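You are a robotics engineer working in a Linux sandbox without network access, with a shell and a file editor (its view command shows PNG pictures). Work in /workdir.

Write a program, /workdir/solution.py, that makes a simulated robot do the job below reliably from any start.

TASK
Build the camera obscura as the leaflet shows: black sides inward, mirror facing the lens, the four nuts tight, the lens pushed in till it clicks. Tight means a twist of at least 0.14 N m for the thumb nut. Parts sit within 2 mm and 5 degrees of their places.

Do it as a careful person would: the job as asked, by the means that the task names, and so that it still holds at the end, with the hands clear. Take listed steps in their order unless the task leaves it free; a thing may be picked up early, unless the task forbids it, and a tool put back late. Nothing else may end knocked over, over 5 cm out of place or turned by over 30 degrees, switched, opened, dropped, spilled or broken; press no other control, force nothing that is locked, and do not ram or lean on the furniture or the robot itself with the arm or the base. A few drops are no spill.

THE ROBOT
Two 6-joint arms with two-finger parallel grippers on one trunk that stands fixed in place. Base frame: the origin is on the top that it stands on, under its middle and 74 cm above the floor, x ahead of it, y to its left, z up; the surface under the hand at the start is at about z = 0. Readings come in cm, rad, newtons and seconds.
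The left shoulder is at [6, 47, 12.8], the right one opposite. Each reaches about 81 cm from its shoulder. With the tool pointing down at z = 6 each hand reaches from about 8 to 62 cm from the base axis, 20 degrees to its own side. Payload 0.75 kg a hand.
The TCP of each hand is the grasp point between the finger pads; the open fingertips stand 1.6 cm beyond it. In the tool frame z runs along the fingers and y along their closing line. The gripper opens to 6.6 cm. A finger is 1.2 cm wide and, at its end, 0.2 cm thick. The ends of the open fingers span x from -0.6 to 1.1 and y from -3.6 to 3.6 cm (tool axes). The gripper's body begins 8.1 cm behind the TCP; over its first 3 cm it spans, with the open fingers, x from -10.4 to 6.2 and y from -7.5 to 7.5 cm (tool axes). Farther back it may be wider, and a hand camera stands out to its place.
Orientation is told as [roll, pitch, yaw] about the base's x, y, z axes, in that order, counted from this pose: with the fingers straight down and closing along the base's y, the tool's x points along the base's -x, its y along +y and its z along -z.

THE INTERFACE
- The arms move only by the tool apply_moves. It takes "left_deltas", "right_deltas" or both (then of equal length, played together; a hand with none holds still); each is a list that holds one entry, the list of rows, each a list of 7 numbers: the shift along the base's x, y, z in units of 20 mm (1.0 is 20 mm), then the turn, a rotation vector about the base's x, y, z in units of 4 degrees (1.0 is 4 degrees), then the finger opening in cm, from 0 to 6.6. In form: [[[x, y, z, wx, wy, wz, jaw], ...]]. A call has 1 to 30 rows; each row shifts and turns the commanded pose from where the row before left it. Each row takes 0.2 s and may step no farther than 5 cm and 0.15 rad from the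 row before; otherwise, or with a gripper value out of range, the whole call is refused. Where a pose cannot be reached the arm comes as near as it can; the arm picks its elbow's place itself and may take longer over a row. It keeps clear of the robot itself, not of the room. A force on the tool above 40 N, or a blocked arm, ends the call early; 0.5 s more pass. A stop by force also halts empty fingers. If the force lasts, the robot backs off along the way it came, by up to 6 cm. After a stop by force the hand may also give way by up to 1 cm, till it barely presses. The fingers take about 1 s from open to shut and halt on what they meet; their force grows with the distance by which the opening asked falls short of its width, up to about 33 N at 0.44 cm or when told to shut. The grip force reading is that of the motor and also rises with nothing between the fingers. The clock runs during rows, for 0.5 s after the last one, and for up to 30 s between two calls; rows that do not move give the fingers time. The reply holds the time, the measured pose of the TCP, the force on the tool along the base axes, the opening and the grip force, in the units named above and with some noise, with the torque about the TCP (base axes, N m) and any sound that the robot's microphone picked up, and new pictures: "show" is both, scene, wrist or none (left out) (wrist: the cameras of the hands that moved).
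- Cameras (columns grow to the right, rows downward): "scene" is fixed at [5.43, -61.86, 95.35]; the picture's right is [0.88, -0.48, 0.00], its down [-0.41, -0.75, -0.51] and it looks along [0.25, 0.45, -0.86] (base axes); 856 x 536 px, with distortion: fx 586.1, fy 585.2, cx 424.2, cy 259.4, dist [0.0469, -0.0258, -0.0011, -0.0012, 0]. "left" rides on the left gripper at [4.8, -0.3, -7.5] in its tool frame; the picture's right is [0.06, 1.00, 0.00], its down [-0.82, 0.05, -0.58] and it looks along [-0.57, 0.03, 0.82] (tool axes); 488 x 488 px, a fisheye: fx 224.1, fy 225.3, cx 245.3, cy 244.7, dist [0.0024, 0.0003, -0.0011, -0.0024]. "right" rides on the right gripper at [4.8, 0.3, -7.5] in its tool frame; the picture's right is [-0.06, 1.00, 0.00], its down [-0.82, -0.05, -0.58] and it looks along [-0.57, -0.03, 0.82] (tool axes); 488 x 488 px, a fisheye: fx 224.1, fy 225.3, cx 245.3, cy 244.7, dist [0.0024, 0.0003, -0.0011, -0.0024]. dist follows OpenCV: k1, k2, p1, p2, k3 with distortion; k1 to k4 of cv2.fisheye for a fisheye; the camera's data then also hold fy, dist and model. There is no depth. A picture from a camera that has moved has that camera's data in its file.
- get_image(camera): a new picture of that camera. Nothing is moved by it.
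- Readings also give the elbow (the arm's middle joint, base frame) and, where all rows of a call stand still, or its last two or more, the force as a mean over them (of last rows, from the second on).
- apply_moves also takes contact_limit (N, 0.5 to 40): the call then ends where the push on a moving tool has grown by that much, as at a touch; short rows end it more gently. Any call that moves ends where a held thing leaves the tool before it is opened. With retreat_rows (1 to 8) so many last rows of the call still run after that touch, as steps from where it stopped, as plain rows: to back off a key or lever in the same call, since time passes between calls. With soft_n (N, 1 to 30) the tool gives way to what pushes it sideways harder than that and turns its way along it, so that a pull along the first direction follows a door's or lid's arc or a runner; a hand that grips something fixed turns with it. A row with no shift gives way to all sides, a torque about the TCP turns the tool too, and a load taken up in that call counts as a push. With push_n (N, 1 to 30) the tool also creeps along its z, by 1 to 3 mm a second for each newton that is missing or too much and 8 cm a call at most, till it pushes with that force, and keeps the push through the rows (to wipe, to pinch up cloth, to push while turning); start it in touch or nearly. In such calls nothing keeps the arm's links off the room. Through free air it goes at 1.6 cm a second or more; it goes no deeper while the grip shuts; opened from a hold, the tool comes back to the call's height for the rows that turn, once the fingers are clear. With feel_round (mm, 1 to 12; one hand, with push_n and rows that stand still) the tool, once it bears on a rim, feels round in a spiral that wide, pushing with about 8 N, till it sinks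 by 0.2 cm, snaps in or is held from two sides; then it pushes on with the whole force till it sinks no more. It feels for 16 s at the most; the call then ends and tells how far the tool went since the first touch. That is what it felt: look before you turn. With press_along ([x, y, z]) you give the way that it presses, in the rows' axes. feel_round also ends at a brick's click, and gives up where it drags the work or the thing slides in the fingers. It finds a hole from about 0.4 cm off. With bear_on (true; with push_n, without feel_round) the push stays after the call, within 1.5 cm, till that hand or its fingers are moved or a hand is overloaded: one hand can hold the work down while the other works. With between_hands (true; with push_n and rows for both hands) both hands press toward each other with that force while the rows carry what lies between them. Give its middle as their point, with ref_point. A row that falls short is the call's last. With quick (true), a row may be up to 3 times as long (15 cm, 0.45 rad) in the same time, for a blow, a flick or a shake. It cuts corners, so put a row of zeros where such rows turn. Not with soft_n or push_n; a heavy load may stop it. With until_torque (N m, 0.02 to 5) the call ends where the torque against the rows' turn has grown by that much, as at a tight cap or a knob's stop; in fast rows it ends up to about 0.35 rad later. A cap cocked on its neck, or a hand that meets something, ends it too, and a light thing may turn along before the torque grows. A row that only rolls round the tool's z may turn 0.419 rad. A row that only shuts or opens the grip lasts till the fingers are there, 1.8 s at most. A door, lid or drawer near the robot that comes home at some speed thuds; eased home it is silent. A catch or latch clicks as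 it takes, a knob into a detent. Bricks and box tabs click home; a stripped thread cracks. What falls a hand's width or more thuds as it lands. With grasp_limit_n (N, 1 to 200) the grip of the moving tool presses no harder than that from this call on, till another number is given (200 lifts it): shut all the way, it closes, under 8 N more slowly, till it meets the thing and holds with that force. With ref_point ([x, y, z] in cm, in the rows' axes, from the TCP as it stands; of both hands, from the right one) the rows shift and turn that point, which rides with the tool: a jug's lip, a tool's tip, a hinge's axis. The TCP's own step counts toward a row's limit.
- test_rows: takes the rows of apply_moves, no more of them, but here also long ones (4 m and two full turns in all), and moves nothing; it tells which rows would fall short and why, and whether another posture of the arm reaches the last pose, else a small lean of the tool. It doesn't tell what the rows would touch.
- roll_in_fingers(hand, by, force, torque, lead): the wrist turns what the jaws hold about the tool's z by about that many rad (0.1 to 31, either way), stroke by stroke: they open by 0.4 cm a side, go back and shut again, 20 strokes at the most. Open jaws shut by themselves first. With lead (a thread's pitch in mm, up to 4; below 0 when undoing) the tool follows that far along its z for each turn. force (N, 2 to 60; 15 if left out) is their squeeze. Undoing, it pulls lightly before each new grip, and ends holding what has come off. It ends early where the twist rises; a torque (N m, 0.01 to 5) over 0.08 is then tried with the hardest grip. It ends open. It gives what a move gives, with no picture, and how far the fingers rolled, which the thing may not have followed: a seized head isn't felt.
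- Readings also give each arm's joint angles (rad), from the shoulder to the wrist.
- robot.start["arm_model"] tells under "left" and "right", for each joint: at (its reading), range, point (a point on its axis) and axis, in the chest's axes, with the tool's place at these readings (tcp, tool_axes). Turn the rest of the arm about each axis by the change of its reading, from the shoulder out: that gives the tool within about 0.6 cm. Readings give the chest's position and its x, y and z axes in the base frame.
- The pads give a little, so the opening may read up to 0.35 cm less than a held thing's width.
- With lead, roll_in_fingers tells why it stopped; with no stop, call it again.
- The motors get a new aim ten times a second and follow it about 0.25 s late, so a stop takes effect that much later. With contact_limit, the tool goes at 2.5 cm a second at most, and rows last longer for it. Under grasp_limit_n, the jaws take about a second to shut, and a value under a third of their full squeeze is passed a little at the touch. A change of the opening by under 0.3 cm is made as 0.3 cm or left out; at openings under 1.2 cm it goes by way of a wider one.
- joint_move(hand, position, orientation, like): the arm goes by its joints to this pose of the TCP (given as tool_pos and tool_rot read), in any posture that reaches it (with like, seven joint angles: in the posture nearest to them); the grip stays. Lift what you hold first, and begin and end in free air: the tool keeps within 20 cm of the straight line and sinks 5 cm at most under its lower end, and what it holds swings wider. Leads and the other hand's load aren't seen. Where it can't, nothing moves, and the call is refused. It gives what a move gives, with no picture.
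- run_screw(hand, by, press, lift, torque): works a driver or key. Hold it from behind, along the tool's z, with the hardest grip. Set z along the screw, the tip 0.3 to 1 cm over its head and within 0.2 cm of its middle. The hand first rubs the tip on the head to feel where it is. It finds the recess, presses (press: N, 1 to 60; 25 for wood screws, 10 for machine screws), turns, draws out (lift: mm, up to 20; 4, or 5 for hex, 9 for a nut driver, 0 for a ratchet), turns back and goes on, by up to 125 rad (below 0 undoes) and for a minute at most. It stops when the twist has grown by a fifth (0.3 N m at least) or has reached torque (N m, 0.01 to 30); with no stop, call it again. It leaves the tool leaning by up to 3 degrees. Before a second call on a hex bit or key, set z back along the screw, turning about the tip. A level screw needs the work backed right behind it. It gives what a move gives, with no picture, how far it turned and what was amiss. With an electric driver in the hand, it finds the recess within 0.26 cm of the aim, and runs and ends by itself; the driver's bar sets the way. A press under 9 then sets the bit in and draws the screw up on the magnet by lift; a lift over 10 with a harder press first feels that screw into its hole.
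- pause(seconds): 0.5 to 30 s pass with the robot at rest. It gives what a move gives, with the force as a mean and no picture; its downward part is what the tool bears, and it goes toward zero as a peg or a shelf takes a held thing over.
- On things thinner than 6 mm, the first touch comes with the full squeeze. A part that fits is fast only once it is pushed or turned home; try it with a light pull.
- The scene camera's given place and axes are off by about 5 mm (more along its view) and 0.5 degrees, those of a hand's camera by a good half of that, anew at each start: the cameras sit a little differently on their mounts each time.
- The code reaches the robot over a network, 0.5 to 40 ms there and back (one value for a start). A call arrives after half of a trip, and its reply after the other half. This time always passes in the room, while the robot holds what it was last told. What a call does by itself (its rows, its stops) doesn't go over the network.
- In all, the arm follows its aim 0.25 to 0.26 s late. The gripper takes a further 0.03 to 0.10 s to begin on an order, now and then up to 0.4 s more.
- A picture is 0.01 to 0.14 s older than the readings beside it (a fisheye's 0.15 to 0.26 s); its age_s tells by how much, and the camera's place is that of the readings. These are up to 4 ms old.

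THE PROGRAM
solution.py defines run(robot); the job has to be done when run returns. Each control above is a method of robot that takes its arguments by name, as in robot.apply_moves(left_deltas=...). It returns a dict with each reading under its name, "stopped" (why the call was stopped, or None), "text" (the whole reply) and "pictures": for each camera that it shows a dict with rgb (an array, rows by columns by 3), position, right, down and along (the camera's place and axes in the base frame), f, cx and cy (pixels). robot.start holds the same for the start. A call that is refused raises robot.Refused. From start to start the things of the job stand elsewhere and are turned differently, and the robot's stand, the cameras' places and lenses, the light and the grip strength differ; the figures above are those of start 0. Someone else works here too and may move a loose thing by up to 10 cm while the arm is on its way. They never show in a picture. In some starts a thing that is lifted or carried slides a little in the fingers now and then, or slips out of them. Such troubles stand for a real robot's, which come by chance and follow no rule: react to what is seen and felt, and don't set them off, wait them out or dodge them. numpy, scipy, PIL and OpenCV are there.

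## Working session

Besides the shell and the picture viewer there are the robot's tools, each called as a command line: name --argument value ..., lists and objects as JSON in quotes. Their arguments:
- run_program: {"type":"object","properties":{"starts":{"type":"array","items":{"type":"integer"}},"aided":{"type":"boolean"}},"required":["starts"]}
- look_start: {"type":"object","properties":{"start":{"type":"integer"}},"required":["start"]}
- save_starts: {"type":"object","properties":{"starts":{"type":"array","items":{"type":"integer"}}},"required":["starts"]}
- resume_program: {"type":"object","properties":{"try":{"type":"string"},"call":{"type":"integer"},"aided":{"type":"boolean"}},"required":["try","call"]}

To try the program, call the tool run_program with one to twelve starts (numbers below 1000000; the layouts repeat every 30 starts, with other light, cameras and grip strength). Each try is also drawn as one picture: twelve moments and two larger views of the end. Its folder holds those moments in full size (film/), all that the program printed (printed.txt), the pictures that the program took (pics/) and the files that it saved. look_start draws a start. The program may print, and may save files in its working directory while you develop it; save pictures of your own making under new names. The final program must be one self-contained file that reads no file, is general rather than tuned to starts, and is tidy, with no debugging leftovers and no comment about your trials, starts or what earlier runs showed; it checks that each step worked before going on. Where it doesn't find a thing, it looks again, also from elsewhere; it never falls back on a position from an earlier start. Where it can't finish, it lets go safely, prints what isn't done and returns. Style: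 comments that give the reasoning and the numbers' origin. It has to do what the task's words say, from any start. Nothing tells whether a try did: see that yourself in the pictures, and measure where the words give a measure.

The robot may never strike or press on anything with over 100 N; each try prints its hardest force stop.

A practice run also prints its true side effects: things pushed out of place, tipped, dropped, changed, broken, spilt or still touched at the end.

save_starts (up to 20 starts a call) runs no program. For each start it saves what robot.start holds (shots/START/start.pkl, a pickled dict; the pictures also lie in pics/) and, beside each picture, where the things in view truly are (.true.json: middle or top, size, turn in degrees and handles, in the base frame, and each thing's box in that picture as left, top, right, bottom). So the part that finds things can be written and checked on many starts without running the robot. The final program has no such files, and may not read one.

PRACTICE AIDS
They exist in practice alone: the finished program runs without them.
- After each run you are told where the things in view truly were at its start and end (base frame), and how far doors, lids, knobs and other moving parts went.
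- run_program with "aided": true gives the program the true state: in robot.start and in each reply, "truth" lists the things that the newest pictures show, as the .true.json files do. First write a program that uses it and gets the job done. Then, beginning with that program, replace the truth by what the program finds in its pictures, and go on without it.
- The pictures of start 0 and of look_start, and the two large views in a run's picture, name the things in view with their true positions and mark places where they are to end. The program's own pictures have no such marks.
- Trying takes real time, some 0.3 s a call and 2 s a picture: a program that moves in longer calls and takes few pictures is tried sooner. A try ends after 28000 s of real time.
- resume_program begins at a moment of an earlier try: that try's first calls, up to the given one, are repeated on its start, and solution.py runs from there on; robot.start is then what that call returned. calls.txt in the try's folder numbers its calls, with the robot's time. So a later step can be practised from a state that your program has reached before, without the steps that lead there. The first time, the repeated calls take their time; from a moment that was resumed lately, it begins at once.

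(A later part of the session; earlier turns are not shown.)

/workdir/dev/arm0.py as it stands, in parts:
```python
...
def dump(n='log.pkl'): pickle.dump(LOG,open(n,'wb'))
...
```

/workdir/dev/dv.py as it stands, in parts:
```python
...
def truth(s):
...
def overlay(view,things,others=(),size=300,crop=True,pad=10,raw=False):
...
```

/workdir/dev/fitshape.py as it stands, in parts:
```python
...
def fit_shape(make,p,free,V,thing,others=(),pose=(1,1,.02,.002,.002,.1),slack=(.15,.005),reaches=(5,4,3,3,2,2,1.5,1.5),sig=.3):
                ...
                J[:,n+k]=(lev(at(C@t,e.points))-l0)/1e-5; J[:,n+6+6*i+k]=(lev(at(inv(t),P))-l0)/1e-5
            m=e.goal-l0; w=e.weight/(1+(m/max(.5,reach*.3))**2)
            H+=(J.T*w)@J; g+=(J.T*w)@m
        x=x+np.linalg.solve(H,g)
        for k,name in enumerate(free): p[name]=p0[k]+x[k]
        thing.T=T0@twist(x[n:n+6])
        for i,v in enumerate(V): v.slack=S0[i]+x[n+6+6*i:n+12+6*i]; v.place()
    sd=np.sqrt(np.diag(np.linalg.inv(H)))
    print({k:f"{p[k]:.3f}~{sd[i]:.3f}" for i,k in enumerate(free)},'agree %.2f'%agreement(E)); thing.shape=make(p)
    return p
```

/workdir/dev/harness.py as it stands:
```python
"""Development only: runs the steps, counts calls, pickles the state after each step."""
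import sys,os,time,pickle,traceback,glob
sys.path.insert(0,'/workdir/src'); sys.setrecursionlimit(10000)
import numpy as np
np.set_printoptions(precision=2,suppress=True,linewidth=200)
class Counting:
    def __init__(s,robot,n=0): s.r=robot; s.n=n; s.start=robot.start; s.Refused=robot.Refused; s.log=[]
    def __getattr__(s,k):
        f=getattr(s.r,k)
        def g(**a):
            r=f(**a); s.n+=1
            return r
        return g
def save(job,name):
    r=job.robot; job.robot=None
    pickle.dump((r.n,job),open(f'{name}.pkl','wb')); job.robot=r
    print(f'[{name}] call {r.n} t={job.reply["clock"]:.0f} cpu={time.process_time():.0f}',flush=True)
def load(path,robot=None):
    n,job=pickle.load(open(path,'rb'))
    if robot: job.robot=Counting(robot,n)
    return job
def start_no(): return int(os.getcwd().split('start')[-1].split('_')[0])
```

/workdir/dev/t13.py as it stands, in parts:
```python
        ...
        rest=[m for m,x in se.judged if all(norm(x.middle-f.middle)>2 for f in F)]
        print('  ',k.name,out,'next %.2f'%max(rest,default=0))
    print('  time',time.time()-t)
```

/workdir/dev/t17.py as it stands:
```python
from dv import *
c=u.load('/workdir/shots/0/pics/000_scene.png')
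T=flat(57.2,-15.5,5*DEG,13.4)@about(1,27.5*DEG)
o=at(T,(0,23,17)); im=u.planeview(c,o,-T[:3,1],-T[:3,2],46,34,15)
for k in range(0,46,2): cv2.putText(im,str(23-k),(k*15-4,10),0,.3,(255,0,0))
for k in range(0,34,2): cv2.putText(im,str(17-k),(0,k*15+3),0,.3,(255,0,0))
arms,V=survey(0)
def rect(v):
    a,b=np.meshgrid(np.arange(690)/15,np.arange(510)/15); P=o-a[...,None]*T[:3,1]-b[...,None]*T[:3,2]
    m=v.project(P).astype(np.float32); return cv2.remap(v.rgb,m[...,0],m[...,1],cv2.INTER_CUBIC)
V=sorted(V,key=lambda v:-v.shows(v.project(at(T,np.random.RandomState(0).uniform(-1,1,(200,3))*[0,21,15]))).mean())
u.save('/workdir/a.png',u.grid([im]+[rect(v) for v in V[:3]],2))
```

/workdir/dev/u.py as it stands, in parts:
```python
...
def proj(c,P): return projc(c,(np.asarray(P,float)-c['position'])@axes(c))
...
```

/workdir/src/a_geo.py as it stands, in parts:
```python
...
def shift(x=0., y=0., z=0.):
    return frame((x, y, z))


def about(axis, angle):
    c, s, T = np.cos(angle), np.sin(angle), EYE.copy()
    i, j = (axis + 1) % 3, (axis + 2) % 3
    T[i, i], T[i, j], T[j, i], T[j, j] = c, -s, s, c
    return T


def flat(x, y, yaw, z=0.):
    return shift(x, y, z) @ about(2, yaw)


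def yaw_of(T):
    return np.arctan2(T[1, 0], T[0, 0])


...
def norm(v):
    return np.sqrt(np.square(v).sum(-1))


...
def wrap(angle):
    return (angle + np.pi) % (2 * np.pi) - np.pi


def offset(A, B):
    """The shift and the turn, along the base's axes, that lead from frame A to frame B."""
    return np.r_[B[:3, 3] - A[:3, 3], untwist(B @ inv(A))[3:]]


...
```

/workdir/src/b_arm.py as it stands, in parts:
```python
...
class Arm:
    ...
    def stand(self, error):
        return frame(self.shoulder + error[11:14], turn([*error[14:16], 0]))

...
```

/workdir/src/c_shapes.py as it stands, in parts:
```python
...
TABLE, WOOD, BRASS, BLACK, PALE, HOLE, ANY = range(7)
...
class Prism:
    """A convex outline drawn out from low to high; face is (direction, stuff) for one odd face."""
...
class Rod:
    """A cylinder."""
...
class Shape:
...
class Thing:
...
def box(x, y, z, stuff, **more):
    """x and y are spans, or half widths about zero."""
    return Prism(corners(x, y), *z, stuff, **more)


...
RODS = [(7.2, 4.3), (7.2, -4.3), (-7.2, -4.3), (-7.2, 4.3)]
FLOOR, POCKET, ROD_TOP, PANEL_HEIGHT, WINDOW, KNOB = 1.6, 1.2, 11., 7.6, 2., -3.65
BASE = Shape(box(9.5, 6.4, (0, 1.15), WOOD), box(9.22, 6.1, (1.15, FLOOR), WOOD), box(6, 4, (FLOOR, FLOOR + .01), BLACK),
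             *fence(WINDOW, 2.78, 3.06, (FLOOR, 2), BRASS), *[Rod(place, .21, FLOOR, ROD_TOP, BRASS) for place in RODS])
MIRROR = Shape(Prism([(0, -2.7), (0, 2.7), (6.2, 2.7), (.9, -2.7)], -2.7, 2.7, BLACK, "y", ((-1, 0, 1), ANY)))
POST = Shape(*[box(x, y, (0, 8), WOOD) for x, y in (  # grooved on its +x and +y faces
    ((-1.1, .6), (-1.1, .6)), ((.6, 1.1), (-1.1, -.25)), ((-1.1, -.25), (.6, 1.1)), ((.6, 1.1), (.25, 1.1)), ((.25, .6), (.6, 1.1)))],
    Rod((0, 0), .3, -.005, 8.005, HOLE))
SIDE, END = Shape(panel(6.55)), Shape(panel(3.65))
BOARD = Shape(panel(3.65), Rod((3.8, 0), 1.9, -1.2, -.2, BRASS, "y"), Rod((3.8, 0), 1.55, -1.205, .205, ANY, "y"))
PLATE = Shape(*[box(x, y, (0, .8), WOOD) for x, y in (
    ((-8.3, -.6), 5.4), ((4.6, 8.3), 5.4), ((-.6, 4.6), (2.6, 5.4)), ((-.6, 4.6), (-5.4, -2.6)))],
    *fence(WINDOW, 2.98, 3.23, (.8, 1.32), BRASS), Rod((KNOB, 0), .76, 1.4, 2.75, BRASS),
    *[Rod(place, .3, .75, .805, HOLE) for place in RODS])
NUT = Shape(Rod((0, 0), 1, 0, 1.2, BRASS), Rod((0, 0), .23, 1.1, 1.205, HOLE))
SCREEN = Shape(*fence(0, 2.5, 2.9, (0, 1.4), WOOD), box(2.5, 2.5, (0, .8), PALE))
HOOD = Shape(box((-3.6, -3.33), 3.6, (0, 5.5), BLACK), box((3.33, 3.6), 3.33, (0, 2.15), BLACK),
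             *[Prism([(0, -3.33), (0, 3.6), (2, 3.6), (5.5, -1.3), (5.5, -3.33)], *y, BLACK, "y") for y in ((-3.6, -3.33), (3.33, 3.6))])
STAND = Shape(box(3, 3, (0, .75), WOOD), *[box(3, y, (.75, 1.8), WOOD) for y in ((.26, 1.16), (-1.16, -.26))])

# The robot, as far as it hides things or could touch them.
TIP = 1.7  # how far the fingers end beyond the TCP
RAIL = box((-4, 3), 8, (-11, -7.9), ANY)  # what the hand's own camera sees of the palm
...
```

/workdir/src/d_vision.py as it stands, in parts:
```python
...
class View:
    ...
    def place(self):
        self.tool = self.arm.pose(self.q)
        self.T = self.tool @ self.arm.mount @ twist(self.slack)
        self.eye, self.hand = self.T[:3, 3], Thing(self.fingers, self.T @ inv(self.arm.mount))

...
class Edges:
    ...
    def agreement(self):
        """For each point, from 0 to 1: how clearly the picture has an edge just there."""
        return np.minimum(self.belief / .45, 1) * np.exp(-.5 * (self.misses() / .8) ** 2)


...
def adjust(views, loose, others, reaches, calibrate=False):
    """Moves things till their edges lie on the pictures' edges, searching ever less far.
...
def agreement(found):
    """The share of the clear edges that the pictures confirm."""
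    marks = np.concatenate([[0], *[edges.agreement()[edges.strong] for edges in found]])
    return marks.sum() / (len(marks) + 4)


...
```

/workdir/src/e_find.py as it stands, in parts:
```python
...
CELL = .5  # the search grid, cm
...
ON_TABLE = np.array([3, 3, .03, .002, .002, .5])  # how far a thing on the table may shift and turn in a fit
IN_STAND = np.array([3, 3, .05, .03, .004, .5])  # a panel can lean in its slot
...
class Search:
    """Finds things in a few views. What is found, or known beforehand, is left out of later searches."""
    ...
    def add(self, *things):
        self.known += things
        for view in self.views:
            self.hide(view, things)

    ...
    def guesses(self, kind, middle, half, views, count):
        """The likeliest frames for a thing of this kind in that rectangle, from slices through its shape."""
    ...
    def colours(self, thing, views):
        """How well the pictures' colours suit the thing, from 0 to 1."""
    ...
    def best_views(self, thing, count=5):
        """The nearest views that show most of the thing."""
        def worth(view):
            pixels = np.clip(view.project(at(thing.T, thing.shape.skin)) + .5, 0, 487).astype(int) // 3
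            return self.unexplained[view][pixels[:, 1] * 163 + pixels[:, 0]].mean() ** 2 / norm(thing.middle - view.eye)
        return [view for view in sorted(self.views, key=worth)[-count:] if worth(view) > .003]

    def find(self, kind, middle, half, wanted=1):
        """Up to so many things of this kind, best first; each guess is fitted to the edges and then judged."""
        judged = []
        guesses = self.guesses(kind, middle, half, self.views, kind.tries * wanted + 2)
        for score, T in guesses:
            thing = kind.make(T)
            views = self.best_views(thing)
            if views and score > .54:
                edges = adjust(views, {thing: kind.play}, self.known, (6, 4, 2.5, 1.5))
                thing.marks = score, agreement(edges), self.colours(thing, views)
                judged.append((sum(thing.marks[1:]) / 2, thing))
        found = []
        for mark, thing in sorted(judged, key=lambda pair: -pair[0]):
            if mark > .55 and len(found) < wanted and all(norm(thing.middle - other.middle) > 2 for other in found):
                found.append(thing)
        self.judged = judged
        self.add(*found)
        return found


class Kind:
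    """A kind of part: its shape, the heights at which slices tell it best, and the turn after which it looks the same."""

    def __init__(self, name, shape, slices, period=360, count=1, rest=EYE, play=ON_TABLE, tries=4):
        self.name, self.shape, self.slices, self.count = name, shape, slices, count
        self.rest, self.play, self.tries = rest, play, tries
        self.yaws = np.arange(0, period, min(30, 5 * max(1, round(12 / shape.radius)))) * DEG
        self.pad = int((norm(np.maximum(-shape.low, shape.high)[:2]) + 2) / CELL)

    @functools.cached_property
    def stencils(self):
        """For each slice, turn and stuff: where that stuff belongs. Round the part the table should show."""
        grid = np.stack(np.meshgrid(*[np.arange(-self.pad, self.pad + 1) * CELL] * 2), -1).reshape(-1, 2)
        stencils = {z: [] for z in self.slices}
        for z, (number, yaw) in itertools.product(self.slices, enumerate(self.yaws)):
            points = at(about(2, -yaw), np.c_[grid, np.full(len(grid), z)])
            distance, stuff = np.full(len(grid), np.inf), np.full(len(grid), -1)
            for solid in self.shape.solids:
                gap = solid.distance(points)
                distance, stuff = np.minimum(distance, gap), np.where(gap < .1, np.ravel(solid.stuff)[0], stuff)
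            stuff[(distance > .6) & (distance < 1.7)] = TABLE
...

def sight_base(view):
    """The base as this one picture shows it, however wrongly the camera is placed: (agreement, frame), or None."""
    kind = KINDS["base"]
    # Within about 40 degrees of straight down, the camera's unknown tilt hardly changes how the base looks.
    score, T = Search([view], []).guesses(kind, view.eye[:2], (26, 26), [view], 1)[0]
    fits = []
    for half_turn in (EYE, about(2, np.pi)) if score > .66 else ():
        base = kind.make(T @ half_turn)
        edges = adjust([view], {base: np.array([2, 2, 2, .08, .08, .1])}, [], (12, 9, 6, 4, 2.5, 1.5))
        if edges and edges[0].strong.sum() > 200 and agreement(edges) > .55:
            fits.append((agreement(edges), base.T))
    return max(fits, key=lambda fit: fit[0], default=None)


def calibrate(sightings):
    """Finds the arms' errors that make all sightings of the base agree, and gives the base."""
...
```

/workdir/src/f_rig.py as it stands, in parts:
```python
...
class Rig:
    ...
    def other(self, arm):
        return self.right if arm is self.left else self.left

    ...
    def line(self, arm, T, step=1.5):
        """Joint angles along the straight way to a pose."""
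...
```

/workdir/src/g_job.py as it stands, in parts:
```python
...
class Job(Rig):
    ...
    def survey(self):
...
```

View /workdir/a.png

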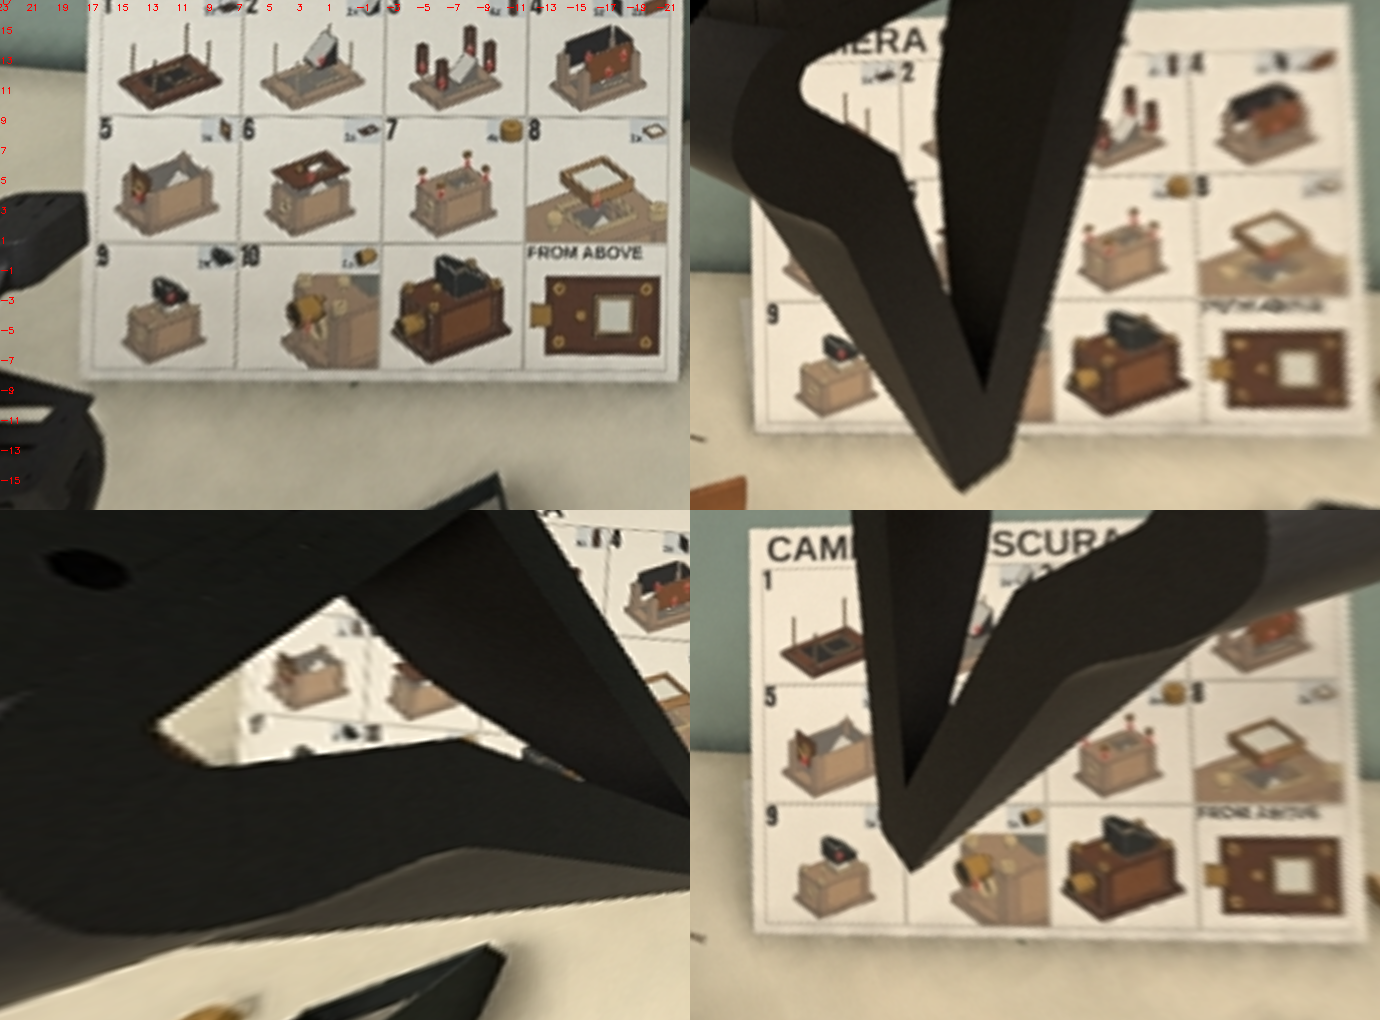

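```bash
cd /workdir/dev; sed -i 's/^T=flat.*/T=flat(57.2,-15.5,5*DEG)@about(1,27.5*DEG)/; s/o=at(T,(0,23,17))/o=at(T,(0,23,32))/; s/str(17-k)/str(32-k)/; s/\[0,21,15\]))/[0,21,15]+[0,0,15]))/; s/V\[:3\]\],2/V[:1]],2/' t17.py; python t17.py
```

```text
(no output)
```

View /workdir/a.png

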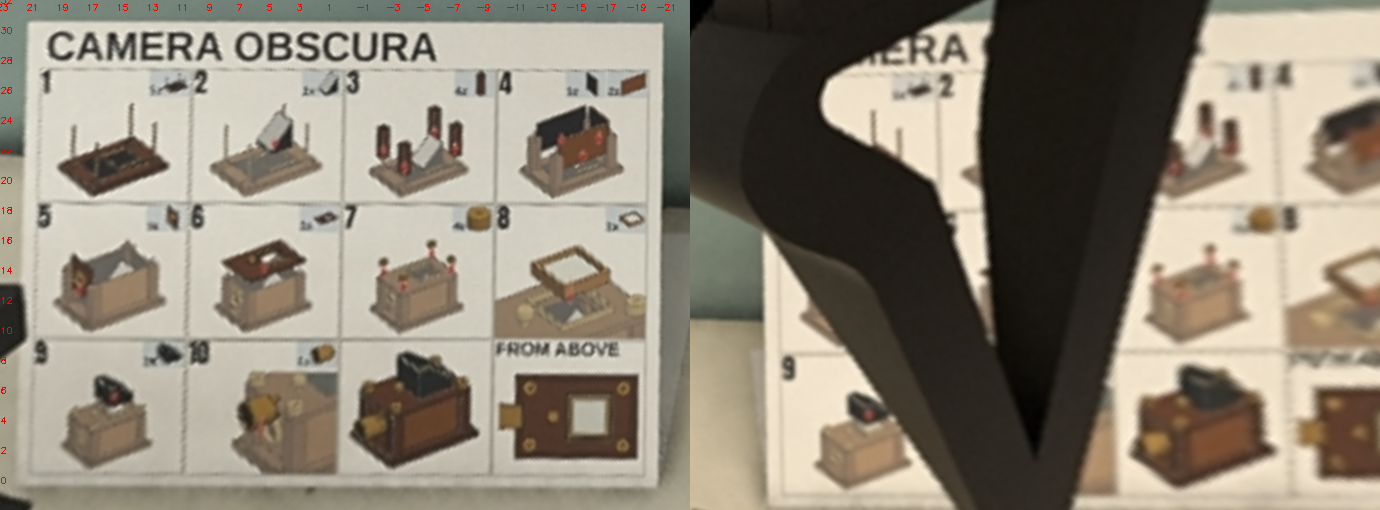

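```bash
cd /workdir; python - <<'E'
import re
p='src/c_shapes.py'; s=open(p).read()
s=s.replace('Rod((3.8, 0), 1.9, -1.2, -.2, BRASS, "y"), Rod((3.8, 0), 1.55, -1.205, .205, ANY, "y"))','Rod((BORE, 0), 1.8, -1.2, -.2, BRASS, "y"), Rod((BORE, 0), 1.53, -1.205, .205, ANY, "y"))')
s=s.replace('FLOOR, POCKET, ROD_TOP, PANEL_HEIGHT, WINDOW, KNOB = 1.6, 1.2, 11., 7.6, 2., -3.65','FLOOR, POCKET, ROD_TOP, PANEL_HEIGHT, BORE, WINDOW, KNOB = 1.6, 1.2, 11., 7.6, 3.8, 2., -3.65')
s=s.replace('''
# The robot, as far''','''# The lens alone has its origin on its axis, where the spigot begins.
LENS = Shape(Rod((0, 0), 1.85, -2.8, 0, BRASS, "x"), Rod((0, 0), 1.95, -3.5, -2.8, BRASS, "x"),
             Rod((0, 0), 1.45, 0, 1.18, BRASS, "x"), Rod((0, 0), 1.59, -3.505, -3.4, BLACK, "x"))
CRADLE = Shape(box((-3.8, .3), 2.8, (0, .6), WOOD), *[box((-3.8, .3), y, (.6, 1.62), WOOD) for y in ((2.04, 2.8), (-2.8, -2.04))])
# The leaflet is an A3 sheet on a wedge, with 1 cm to spare. It is told by its three rows of four brown drawings.
LEAFLET = Shape(Prism([(0, -1), (0, 15), (28, 15), (28, 13.5)], -22.2, 22.2, ANY, "y"))
DRAWN_AT = (3.1, 10.7, 18.6)
DRAWINGS = Shape(*[box((.52 * z - .3, .52 * z + .3), (y - 2, y + 2), (z - 1, z + 1), WOOD) for z in DRAWN_AT for y in (-15.3, -5, 5, 15.6)])

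# The robot, as far''')
open(p,'w').write(s)
p='src/e_find.py'; s=open(p).read()
a=s.index('    def find(self, kind'); b=s.index('def sight_base')
s=s[:a]+'''    def find(self, kind, middle, half, wanted=1):
        """Up to so many things of this kind, best first; each guess is fitted to the edges and then judged."""
        judged = []
        for score, T in self.guesses(kind, middle, half, self.views, kind.tries * wanted + 2):
            for turned in kind.turns if score > .52 else ():
                thing = kind.make(T @ about(2, turned))
                views = self.best_views(thing)
                if views:
                    edges = adjust(views, {thing: kind.play}, self.known + thing.support(), (6, 4, 2.5, 1.5))
                    thing.marks = score, agreement(edges), self.colours(thing, views)
                    judged.append((sum(thing.marks[1:]) / 2, thing))
        found = []
        for mark, thing in sorted(judged, key=lambda pair: -pair[0]):
            if mark > .55 and len(found) < wanted and all(norm(thing.middle - other.middle) > 2 for other in found):
                found.append(thing)
        self.judged = judged
        return found


class Part(Thing):
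    def __init__(self, kind, T):
        super().__init__(kind.shape, T, kind.name)
        self.kind = kind

    def support(self):
        """The stand or cradle that it comes in."""
        return [Thing(self.kind.stand, flat(*self.T[:2, 3], yaw_of(self.T)), "stand")] if self.kind.stand else []


class Kind:
    """A kind of part: its shape, the heights at which slices tell it best, and the turn after which these look the same.

    turns are those that only its edges or faces tell apart; height is where it rests in its stand.
    """

    def __init__(self, name, shape, slices, period=360, turns=(0,), count=1, stand=None, height=0, play=ON_TABLE, tries=4):
        self.name, self.shape, self.slices, self.turns, self.count = name, shape, slices, np.multiply(turns, DEG), count
        self.stand, self.rest, self.play, self.tries = stand, shift(z=height), play, tries
        self.yaws = np.arange(0, period, min(30, 5 * max(1, round(12 / shape.radius)))) * DEG
        self.pad = int((norm(np.maximum(-shape.low, shape.high)[:2]) + 2) / CELL)

    @functools.cached_property
    def stencils(self):
        """For each slice, turn and stuff: where that stuff belongs. Round the part the table should show."""
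        grid = np.stack(np.meshgrid(*[np.arange(-self.pad, self.pad + 1) * CELL] * 2), -1).reshape(-1, 2)
        stencils = {z: [] for z in self.slices}
        for z, (number, yaw) in itertools.product(self.slices, enumerate(self.yaws)):
            points = at(about(2, -yaw), np.c_[grid, np.full(len(grid), z)])
            distance, stuff = np.full(len(grid), np.inf), np.full(len(grid), -1)
            for solid in self.shape.solids:
                gap = solid.distance(points)
                distance, stuff = np.minimum(distance, gap), np.where(gap < .1, np.ravel(solid.stuff)[0], stuff)
            stuff[(distance > .6) & (distance < 1.7)] = TABLE
            for one in np.unique(stuff[stuff >= 0]):
                share = (stuff == one) / ((stuff == TABLE) if one == TABLE else (stuff > TABLE)).sum()
                stencils[z].append((number, one, share.reshape(2 * self.pad + 1, -1).astype(np.float32)))
        return stencils

    def make(self, T):
        return Part(self, T)


PANELS = dict(period=180, turns=(0, 180), stand=STAND, height=.8, play=IN_STAND, tries=2)
KINDS = {kind.name: kind for kind in (
    Kind("base", BASE, (FLOOR,)),
    Kind("top plate", PLATE, (.75,), period=180, turns=(0, 180), tries=2),
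    Kind("side panel", SIDE, (3.5, 6.8), count=2, **PANELS),
    Kind("lens board", BOARD, (6., 7.1), **PANELS),
    Kind("end panel", END, (3.5, 6.8), **PANELS),
    Kind("hood", HOOD, (1.8, 4.8)),
    Kind("mirror block", MIRROR, (.7, 2.5, 4.5), tries=6),
    Kind("lens", LENS, (0, 1), stand=CRADLE, height=2.55, play=np.array([3, 3, .05, .001, .005, .5]), tries=8),
    Kind("screen", SCREEN, (.75,), period=90),
    Kind("post", POST, (2, 7.5), period=90, count=4),
    Kind("nut", NUT, (.8,), period=1, count=4, tries=2))}
PRINT = Kind("leaflet", DRAWINGS, DRAWN_AT)
PRINT.yaws = np.arange(-20, 21, 2) * DEG  # it faces the robot
TABLE_MIDDLE, TABLE_HALF = (32, 0), (42, 72)


'''+s[b:]
open(p,'w').write(s)
E
cat > dev/t18.py <<'E'
from dv import *
from harness import *
from g_job import *
ims=[]
for s in [int(a) for a in sys.argv[1:]] or (3,5,6,8,22,28):
    job=load(f'/workdir/runs/011_start{s}/survey.pkl'); V=job.views; TR=truth(s); t=time.time()
    for v in V: v.place()
    S={v:x for v in V for x in [sight_base(v)] if x}
    base,used=calibrate(S)
    for v in V: v.place()
    print('==',s,round(time.time()-t,1),[sum(v.arm is a for v in used) for a in job.arms],offset(TR[0].T,base.T)/np.repeat([1,DEG],3))
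    t=time.time(); se=Search(V,[base])
    sc,T=se.guesses(PRINT,(55,0),(16,45),V,1)[0]; leaf=Thing(LEAFLET,T,'leaflet'); se.add(leaf); print('  leaflet',sc,T[:2,3],yaw_of(T)/DEG)
    parts=[]
    for k in list(KINDS.values())[1:]:
        F=se.find(k,TABLE_MIDDLE,TABLE_HALF,k.count); out=[]
        for f in F:
            se.add(f,*f.support()); parts.append(f)
            c=[x for x in TR if x.shape is f.shape] or [f]; b=min(c,key=lambda x:norm(x.middle-f.middle)); o=offset(b.T,f.T)
            out.append(f"{f.marks[0]:.2f},{f.marks[1]:.2f},{f.marks[2]:.2f} d{norm(o[:2]):.2f} {o[5]/DEG:.0f}")
        rest=[m for m,x in se.judged if all(norm(x.middle-f.middle)>2 for f in F)]
        alt=[m for m,x in se.judged if F and norm(x.middle-F[0].middle)<2 and abs(wrap(yaw_of(x.T)-yaw_of(F[0].T)))>1]
        print('  ',k.name,out,'next %.2f'%max(rest,default=0),'turned %.2f'%max(alt,default=0))
    print('  time',time.time()-t)
    c=u.load(f'/workdir/shots/{s}/pics/000_scene.png'); im=c['rgb'].copy()
    for th in se.known:
        for so in th.shape.solids:
            for a,b in u.proj(c,at(th.T,so.lines)): cv2.line(im,tuple(a.astype(int)),tuple(b.astype(int)),(255,0,0),1)
    ims.append(cv2.resize(im,None,fx=.75,fy=.75,interpolation=cv2.INTER_AREA))
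u.save('/workdir/a.png',u.grid(ims,2))
E
cd dev; time python t18.py
```

```text
== 3 14.1 [8, 8] [ 0.1  -0.15 -0.   -0.01  0.06  0.09]
  leaflet 0.6048658 [ 53. -10.] 2.0
   top plate ['0.77,0.80,0.75 d0.13 -1'] next 0.57 turned 0.57
   side panel ['0.73,0.65,0.88 d0.18 -0', '0.68,0.56,0.91 d0.20 -0'] next 0.57 turned 0.53
   lens board ['0.75,0.42,0.76 d11.01 11'] next 0.32 turned 0.41
   end panel [] next 0.50 turned 0.00
   hood ['0.72,0.65,0.86 d0.26 -0'] next 0.00 turned 0.60
   mirror block [] next 0.40 turned 0.00
   lens ['0.76,0.59,0.86 d0.00 0'] next 0.37 turned 0.54
   screen ['0.80,0.59,0.65 d0.25 89'] next 0.31 turned 0.00
   post ['0.79,0.69,0.85 d0.37 88', '0.83,0.68,0.83 d0.27 -91', '0.83,0.64,0.84 d0.39 0', '0.78,0.57,0.78 d0.35 89'] next 0.49 turned 0.70
   nut ['0.93,0.67,0.83 d0.35 -79', '0.89,0.63,0.80 d0.32 162', '0.88,0.49,0.81 d0.39 -28', '0.88,0.50,0.80 d5.25 -31'] next 0.00 turned 0.00
  time 10.101292848587036
== 5 13.3 [9, 6] [ 0.39 -0.13  0.   -0.02  0.01 -0.41]
  leaflet 0.5803015 [55.5  6.5] 2.0
   top plate ['0.85,0.79,0.93 d0.32 -0'] next 0.62 turned 0.63
   side panel ['0.70,0.66,0.93 d0.45 0'] next 0.44 turned 0.53
   lens board ['0.78,0.55,0.74 d11.41 -10'] next 0.62 turned 0.51
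   end panel ['0.67,0.59,0.65 d11.04 10'] next 0.37 turned 0.61
   hood ['0.69,0.83,0.90 d0.45 -0'] next 0.15 turned 0.64
   mirror block [] next 0.47 turned 0.00
   lens ['0.80,0.58,0.88 d0.00 0'] next 0.00 turned 0.57
   screen ['0.80,0.61,0.71 d0.35 -180'] next 0.34 turned 0.65
   post ['0.80,0.73,0.86 d0.41 -93', '0.74,0.64,0.71 d0.44 167', '0.78,0.61,0.69 d0.38 178'] next 0.41 turned 0.00
   nut ['0.93,0.83,0.87 d0.35 -14', '0.94,0.81,0.85 d11.09 -18', '0.92,0.81,0.83 d0.34 -60', '0.89,0.69,0.82 d0.43 29'] next 0.27 turned 0.00
  time 9.932509183883667
== 6 12.7 [8, 4] [-0.91  0.31 -0.   -0.    0.   -0.5 ]
  leaflet 0.587671 [57.  16.5] 2.0
   top plate ['0.89,0.46,0.88 d1.03 -0'] next 0.41 turned 0.49
   side panel ['0.64,0.51,0.90 d1.12 -1', '0.68,0.45,0.79 d1.26 179'] next 0.26 turned 0.43
   lens board ['0.77,0.39,0.83 d0.92 0'] next 0.33 turned 0.40
   end panel ['0.70,0.52,0.89 d0.81 -0'] next 0.41 turned 0.46
   hood ['0.71,0.55,0.85 d0.86 -0'] next 0.00 turned 0.58
   mirror block [] next 0.42 turned 0.00
   lens ['0.81,0.46,0.85 d0.00 0'] next 0.32 turned 0.54
   screen [] next 0.55 turned 0.00
   post ['0.81,0.54,0.87 d0.87 9', '0.83,0.54,0.81 d0.92 -90', '0.83,0.55,0.79 d0.95 -178', '0.79,0.46,0.81 d0.90 178'] next 0.51 turned 0.00
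   nut ['0.91,0.61,0.81 d5.56 132', '0.91,0.59,0.82 d1.12 -36', '0.89,0.59,0.80 d1.04 -38', '0.91,0.49,0.83 d0.99 131'] next 0.06 turned 0.00
  time 10.339999914169312
== 8 13.8 [7, 8] [ 0.85 -0.27  0.    0.    0.01  0.3 ]
  leaflet 0.5915827 [48.  -6.5] 8.0
   top plate ['0.79,0.83,0.95 d1.04 0'] next 0.57 turned 0.63
   side panel ['0.71,0.70,0.97 d0.92 -0', '0.69,0.64,0.80 d0.87 -0'] next 0.40 turned 0.52
   lens board ['0.72,0.49,0.85 d0.80 0'] next 0.65 turned 0.45
   end panel [] next 0.36 turned 0.00
   hood ['0.72,0.80,0.91 d1.04 0'] next 0.00 turned 0.65
   mirror block ['0.58,0.85,0.77 d1.10 1'] next 0.33 turned 0.49
   lens ['0.80,0.70,0.88 d0.00 0'] next 0.13 turned 0.58
   screen ['0.81,0.68,0.68 d1.01 0'] next 0.33 turned 0.63
   post ['0.82,0.71,0.85 d0.92 -89', '0.80,0.68,0.85 d0.76 -2', '0.86,0.61,0.87 d0.88 89', '0.82,0.57,0.79 d0.83 180'] next 0.47 turned 0.00
   nut ['0.93,0.76,0.89 d0.90 142', '0.93,0.71,0.92 d0.90 -118', '0.95,0.55,0.86 d0.98 76', '0.93,0.53,0.86 d6.36 103'] next 0.11 turned 0.00
  time 10.794443845748901
== 22 14.1 [6, 6] [-0.01 -0.05 -0.   -0.   -0.03  0.14]
  leaflet 0.5905928 [41.5  8. ] 2.0
   top plate ['0.76,0.77,0.78 d0.13 -0'] next 0.47 turned 0.53
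   side panel ['0.64,0.30,0.82 d9.81 -20'] next 0.26 turned 0.35
   lens board [] next 0.28 turned 0.00
   end panel [] next 0.36 turned 0.00
   hood ['0.74,0.72,0.89 d0.07 -0'] next 0.00 turned 0.64
   mirror block ['0.64,0.69,0.82 d0.04 -0'] next 0.17 turned 0.28
   lens ['0.79,0.65,0.85 d0.00 0'] next 0.22 turned 0.49
   screen ['0.84,0.60,0.71 d0.06 -90'] next 0.35 turned 0.37
   post ['0.82,0.72,0.81 d0.10 0', '0.83,0.67,0.83 d0.02 -90', '0.76,0.66,0.73 d0.08 91', '0.85,0.57,0.81 d0.05 179'] next 0.44 turned 0.00
   nut ['0.92,0.73,0.84 d0.08 114', '0.93,0.69,0.87 d14.07 118', '0.90,0.67,0.84 d0.11 -27'] next 0.54 turned 0.00
  time 10.792440176010132
== 28 14.4 [8, 7] [-0.3  -0.42  0.    0.   -0.   -0.38]
  leaflet 0.6176142 [54. -7.] 2.0
   top plate ['0.79,0.73,0.86 d0.70 -1'] next 0.55 turned 0.59
   side panel ['0.70,0.55,0.88 d0.40 -1'] next 0.35 turned 0.49
   lens board ['0.75,0.61,0.77 d24.03 54'] next 0.38 turned 0.53
   end panel [] next 0.48 turned 0.00
   hood ['0.71,0.57,0.84 d0.90 -0'] next 0.21 turned 0.56
   mirror block [] next 0.22 turned 0.00
   lens ['0.81,0.52,0.86 d0.00 0'] next 0.26 turned 0.53
   screen ['0.83,0.51,0.69 d1.06 90'] next 0.32 turned 0.53
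   post ['0.83,0.76,0.87 d0.61 -90', '0.85,0.74,0.86 d0.64 -3', '0.85,0.67,0.79 d0.39 1', '0.82,0.60,0.73 d0.41 -179'] next 0.49 turned 0.59
   nut ['0.91,0.80,0.90 d0.49 150', '0.92,0.71,0.83 d17.42 80', '0.93,0.48,0.92 d0.46 81', '0.92,0.48,0.81 d0.47 -5'] next 0.12 turned 0.00
  time 10.627095937728882
real	2m25.736s
user	2m25.557s
sys	0m0.316s
```

View /workdir/a.png

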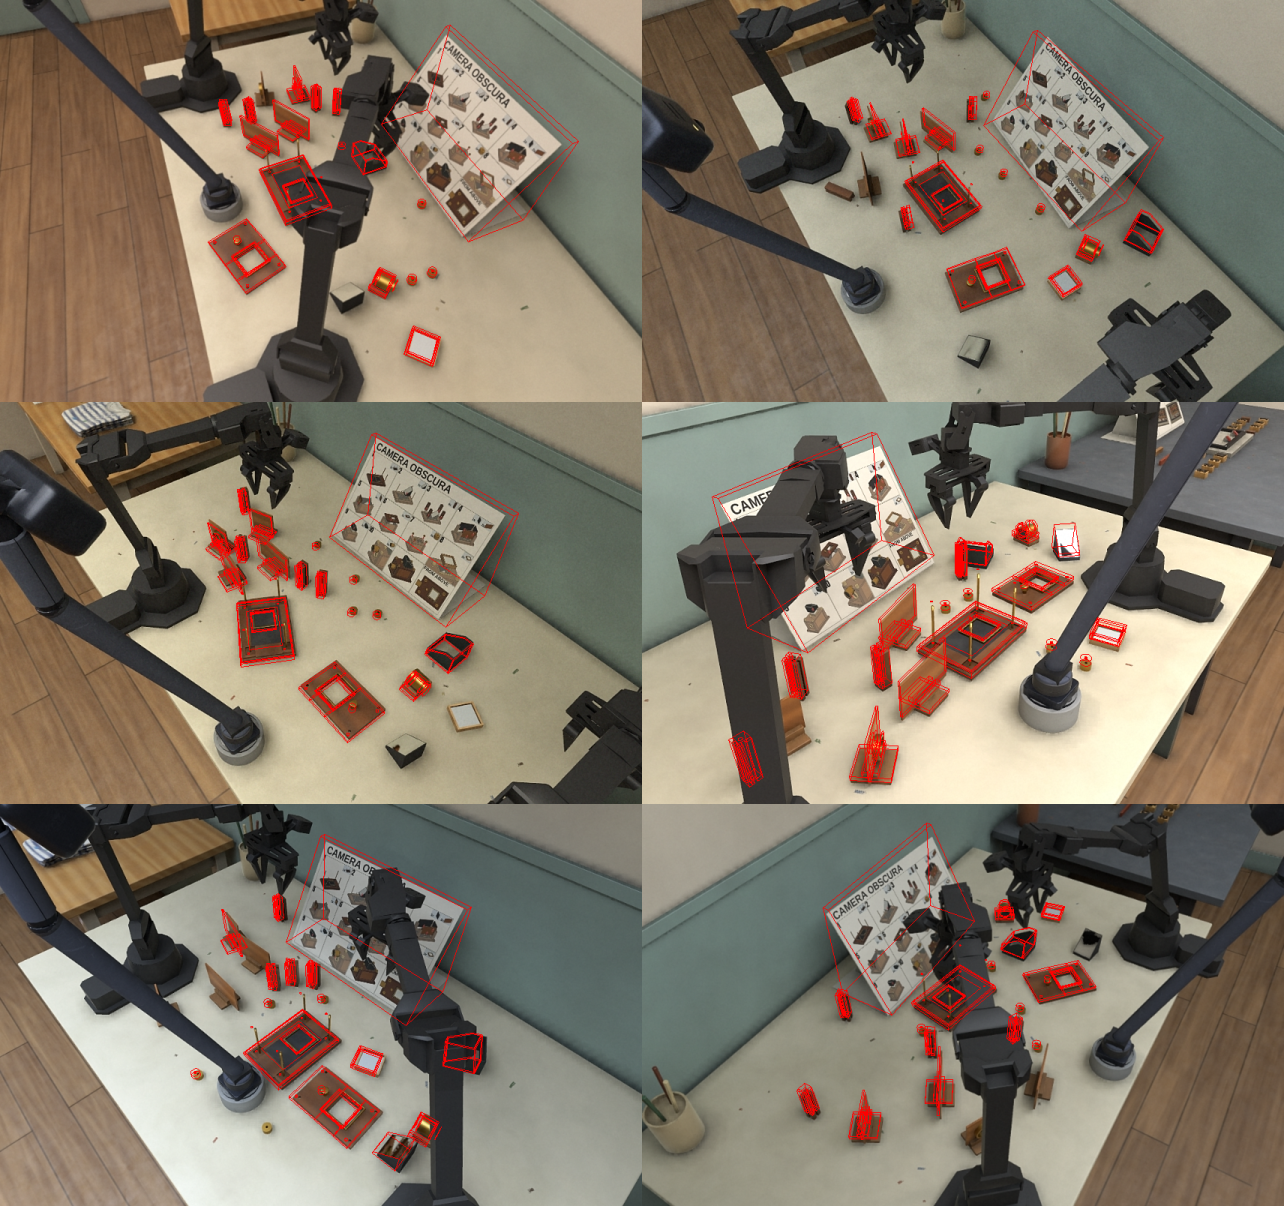

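```bash
cd /workdir; cat > dev/t19.py <<'E'
from dv import *
from harness import *
from g_job import *
for s in [int(a) for a in sys.argv[1:]] or (3,5,6,8,22,28):
    job=load(f'/workdir/runs/011_start{s}/survey.pkl'); V=job.views; TR=truth(s); t=time.time()
    for v in V: v.place()
    S={v:x for v in V for x in [sight_base(v)] if x}
    base,used=calibrate(S)
    for v in V: v.place()
    se=Search(V,[base])
    sc,T=se.guesses(PRINT,(55,0),(16,45),V,1)[0]; leaf=Thing(LEAFLET,T,'leaflet'); se.add(leaf)
    parts=[base]
    for k in ('top plate','hood','lens','screen','post','nut'):
        k=KINDS[k]
        for f in se.find(k,TABLE_MIDDLE,TABLE_HALF,k.count): se.add(f,*f.support()); parts.append(f)
    t=time.time(); others=[x for x in se.known if x not in parts]
    E=adjust(V,{p:p.kind.play for p in parts},others,(4,3,2,1.5),calibrate=True)
    out=[]
    for f in parts:
        c=[x for x in TR if x.shape is f.shape]
        if c:
            b=min(c,key=lambda x:norm(x.middle-f.middle)); o=(f.middle-b.middle)[:2]
            if norm(o)<3: out.append(o)
    print(s,'bundle',round(time.time()-t,1),'agree %.2f'%agreement(E),'mean',np.mean(out,0),'sd',np.std(out,0),'slack',np.std([v.slack for v in V],0)/np.repeat([1,DEG],3))
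    pickle.dump((job,parts,leaf),open(f'/workdir/dev/cal{s}.pkl','wb'))
E
cd dev; (python t19.py 3 5 6 & python t19.py 8 22 28; wait)
cat > t20.py <<'E'
from dv import *
from g_job import *
ims=[]
for s in [int(a) for a in sys.argv[2:]] or (3,5,6,8,22,28):
    job,parts,leaf=pickle.load(open(f'/workdir/dev/cal{s}.pkl','rb')); V=job.views; TR=truth(s)
    se=Search(V,[leaf,*parts,*sum([p.support() for p in parts],[])])
    for name in sys.argv[1].split(','):
      k=KINDS[name]; G=se.guesses(k,TABLE_MIDDLE,TABLE_HALF,V,30)
      for tr in [t for t in TR if t.shape is k.shape]:
        r=[(i,round(float(sc),2),round(float(wrap(yaw_of(T)-yaw_of(tr.T))/DEG))) for i,(sc,T) in enumerate(G) if norm(T[:2,3]-tr.T[:2,3])<2.5][:3]
        p=k.make(tr.T); vs=se.best_views(p); E=adjust(vs,{p:k.play},se.known+p.support(),(6,4,2.5,1.5))
        print(s,name,tr.T[:2,3],r,'top %.2f'%G[0][0],'views',len(vs),'agree %.2f col %.2f'%(agreement(E),se.colours(p,vs)))
        o=[overlay(v,[p],se.known+p.support(),size=200) for v in vs]; ims+=o+[np.zeros((200,200,3),np.uint8)]*(5-len(o))
u.save('/workdir/a.png',u.grid(ims,5))
E
python t20.py 'mirror block'
```

```text
3 bundle 1.8 agree 0.83 mean [ 0.13 -0.15] sd [0.16 0.16] slack [0.02 0.02 0.02 0.04 0.04 0.04]
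5 bundle 1.8 agree 0.83 mean [ 0.36 -0.18] sd [0.07 0.14] slack [0.02 0.01 0.02 0.03 0.05 0.05]
6 bundle 1.9 agree 0.80 mean [-0.73  0.33] sd [0.08 0.11] slack [0.02 0.01 0.02 0.03 0.04 0.04]
8 bundle 2.0 agree 0.84 mean [ 0.85 -0.19] sd [0.09 0.11] slack [0.02 0.01 0.02 0.04 0.04 0.04]
22 bundle 2.0 agree 0.80 mean [ 0.12 -0.08] sd [0.06 0.1 ] slack [0.02 0.02 0.01 0.03 0.05 0.07]
28 bundle 2.0 agree 0.77 mean [-0.32 -0.43] sd [0.32 0.13] slack [0.02 0.02 0.02 0.05 0.04 0.05]
3 mirror block [ 19.6 -34.3] [(0, 0.61, 3), (2, 0.61, 73), (3, 0.6, 103)] top 0.61 views 5 agree 0.80 col 0.84
5 mirror block [ 14.7 -25.6] [(0, 0.64, 71), (1, 0.63, 41), (3, 0.63, 101)] top 0.64 views 5 agree 0.89 col 0.86
6 mirror block [ 25.4 -22.6] [(12, 0.61, -2), (19, 0.6, -82), (28, 0.59, -32)] top 0.66 views 5 agree 0.79 col 0.92
8 mirror block [ 24.3 -50.5] [(3, 0.59, -96), (6, 0.58, -16), (9, 0.57, 154)] top 0.60 views 5 agree 0.88 col 0.77
22 mirror block [ 13.9 -32.3] [(0, 0.63, 4), (1, 0.62, 44), (3, 0.61, -26)] top 0.63 views 5 agree 0.79 col 0.73
28 mirror block [ 20.8 -34.3] [(22, 0.57, 17), (28, 0.56, -13)] top 0.65 views 5 agree 0.84 col 0.81
```

View /workdir/a.png

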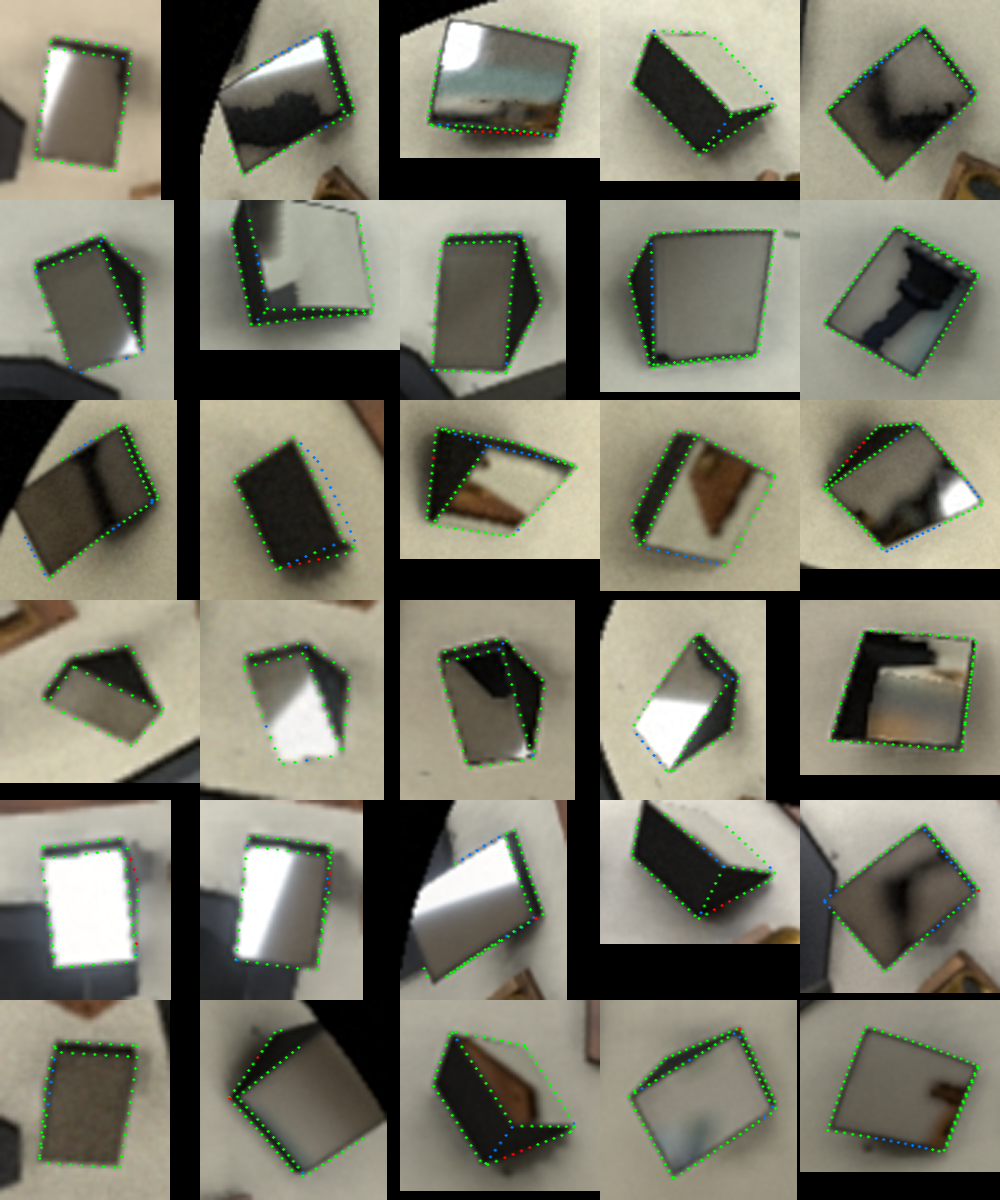

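```bash
cd /workdir/dev; python t20.py 'side panel,lens board,end panel' | cut -c1-170;  python t20.py 'side panel,lens board,end panel' 22 28 >/dev/null
```

```text
3 side panel [15.  16.2] [(0, 0.73, 177), (2, 0.68, 177), (23, 0.59, 147)] top 0.73 views 5 agree 0.77 col 0.91
3 side panel [25.  18.9] [(1, 0.68, 179), (28, 0.59, 119)] top 0.73 views 5 agree 0.72 col 0.96
3 lens board [21.79 35.98] [(4, 0.73, -176), (10, 0.69, -176)] top 0.76 views 5 agree 0.67 col 0.73
3 end panel [32.1 33.5] [(2, 0.69, -177), (16, 0.63, 133)] top 0.71 views 5 agree 0.60 col 0.96
5 side panel [14.7 27.4] [(16, 0.58, 178)] top 0.69 views 5 agree 0.79 col 0.85
5 side panel [39.1 31.6] [(0, 0.69, 178), (8, 0.6, 148), (10, 0.6, -172)] top 0.69 views 5 agree 0.65 col 0.93
5 lens board [25.19 44.32] [(1, 0.74, 179), (12, 0.66, 179)] top 0.78 views 5 agree 0.61 col 0.75
5 end panel [29.7 34.1] [(0, 0.69, 179), (28, 0.59, 149)] top 0.69 views 5 agree 0.71 col 0.82
6 side panel [24.2 42.5] [(0, 0.68, 178), (1, 0.67, 178)] top 0.68 views 5 agree 0.37 col 0.83
6 side panel [35.5 38.1] [(2, 0.64, 178), (11, 0.59, -172)] top 0.68 views 5 agree 0.60 col 0.91
6 lens board [28.   54.37] [(0, 0.76, -178), (9, 0.66, 172), (17, 0.64, 152)] top 0.76 views 5 agree 0.39 col 0.74
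6 end panel [41.  51.7] [(0, 0.7, 178), (3, 0.67, -152), (14, 0.62, -152)] top 0.70 views 5 agree 0.70 col 0.91
8 side panel [17.9 11. ] [(1, 0.69, -177)] top 0.72 views 5 agree 0.75 col 0.78
8 side panel [33.   0.9] [(0, 0.72, 176), (6, 0.63, 146), (8, 0.63, -154)] top 0.72 views 5 agree 0.75 col 0.98
8 lens board [14.21 26.28] [(7, 0.72, -174)] top 0.79 views 5 agree 0.46 col 0.87
8 end panel [28.9 31.5] [(5, 0.69, 178)] top 0.71 views 5 agree 0.62 col 0.95
22 side panel [13.2 25.8] [(4, 0.64, -178), (11, 0.61, -178)] top 0.67 views 5 agree 0.80 col 0.81
22 side panel [27.1 30.3] [(5, 0.64, 176), (14, 0.6, -174)] top 0.67 views 5 agree 0.59 col 0.91
22 lens board [-0.72 31.05] [] top 0.77 views 5 agree 0.73 col 0.67
22 end panel [29.  42.5] [(0, 0.7, -180), (11, 0.63, -150), (12, 0.63, 150)] top 0.70 views 5 agree 0.52 col 0.91
28 side panel [11.3 15.1] [(9, 0.59, -176)] top 0.70 views 5 agree 0.75 col 0.78
28 side panel [29.1 28.9] [(0, 0.7, 178), (29, 0.56, -152)] top 0.70 views 5 agree 0.66 col 0.91
28 lens board [16.16 33.6 ] [(4, 0.69, 174), (11, 0.65, -176)] top 0.76 views 3 agree 0.76 col 0.70
28 end panel [37.7 44.6] [(0, 0.71, 179), (8, 0.62, 139), (10, 0.61, -141)] top 0.71 views 5 agree 0.79 col 0.89
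```

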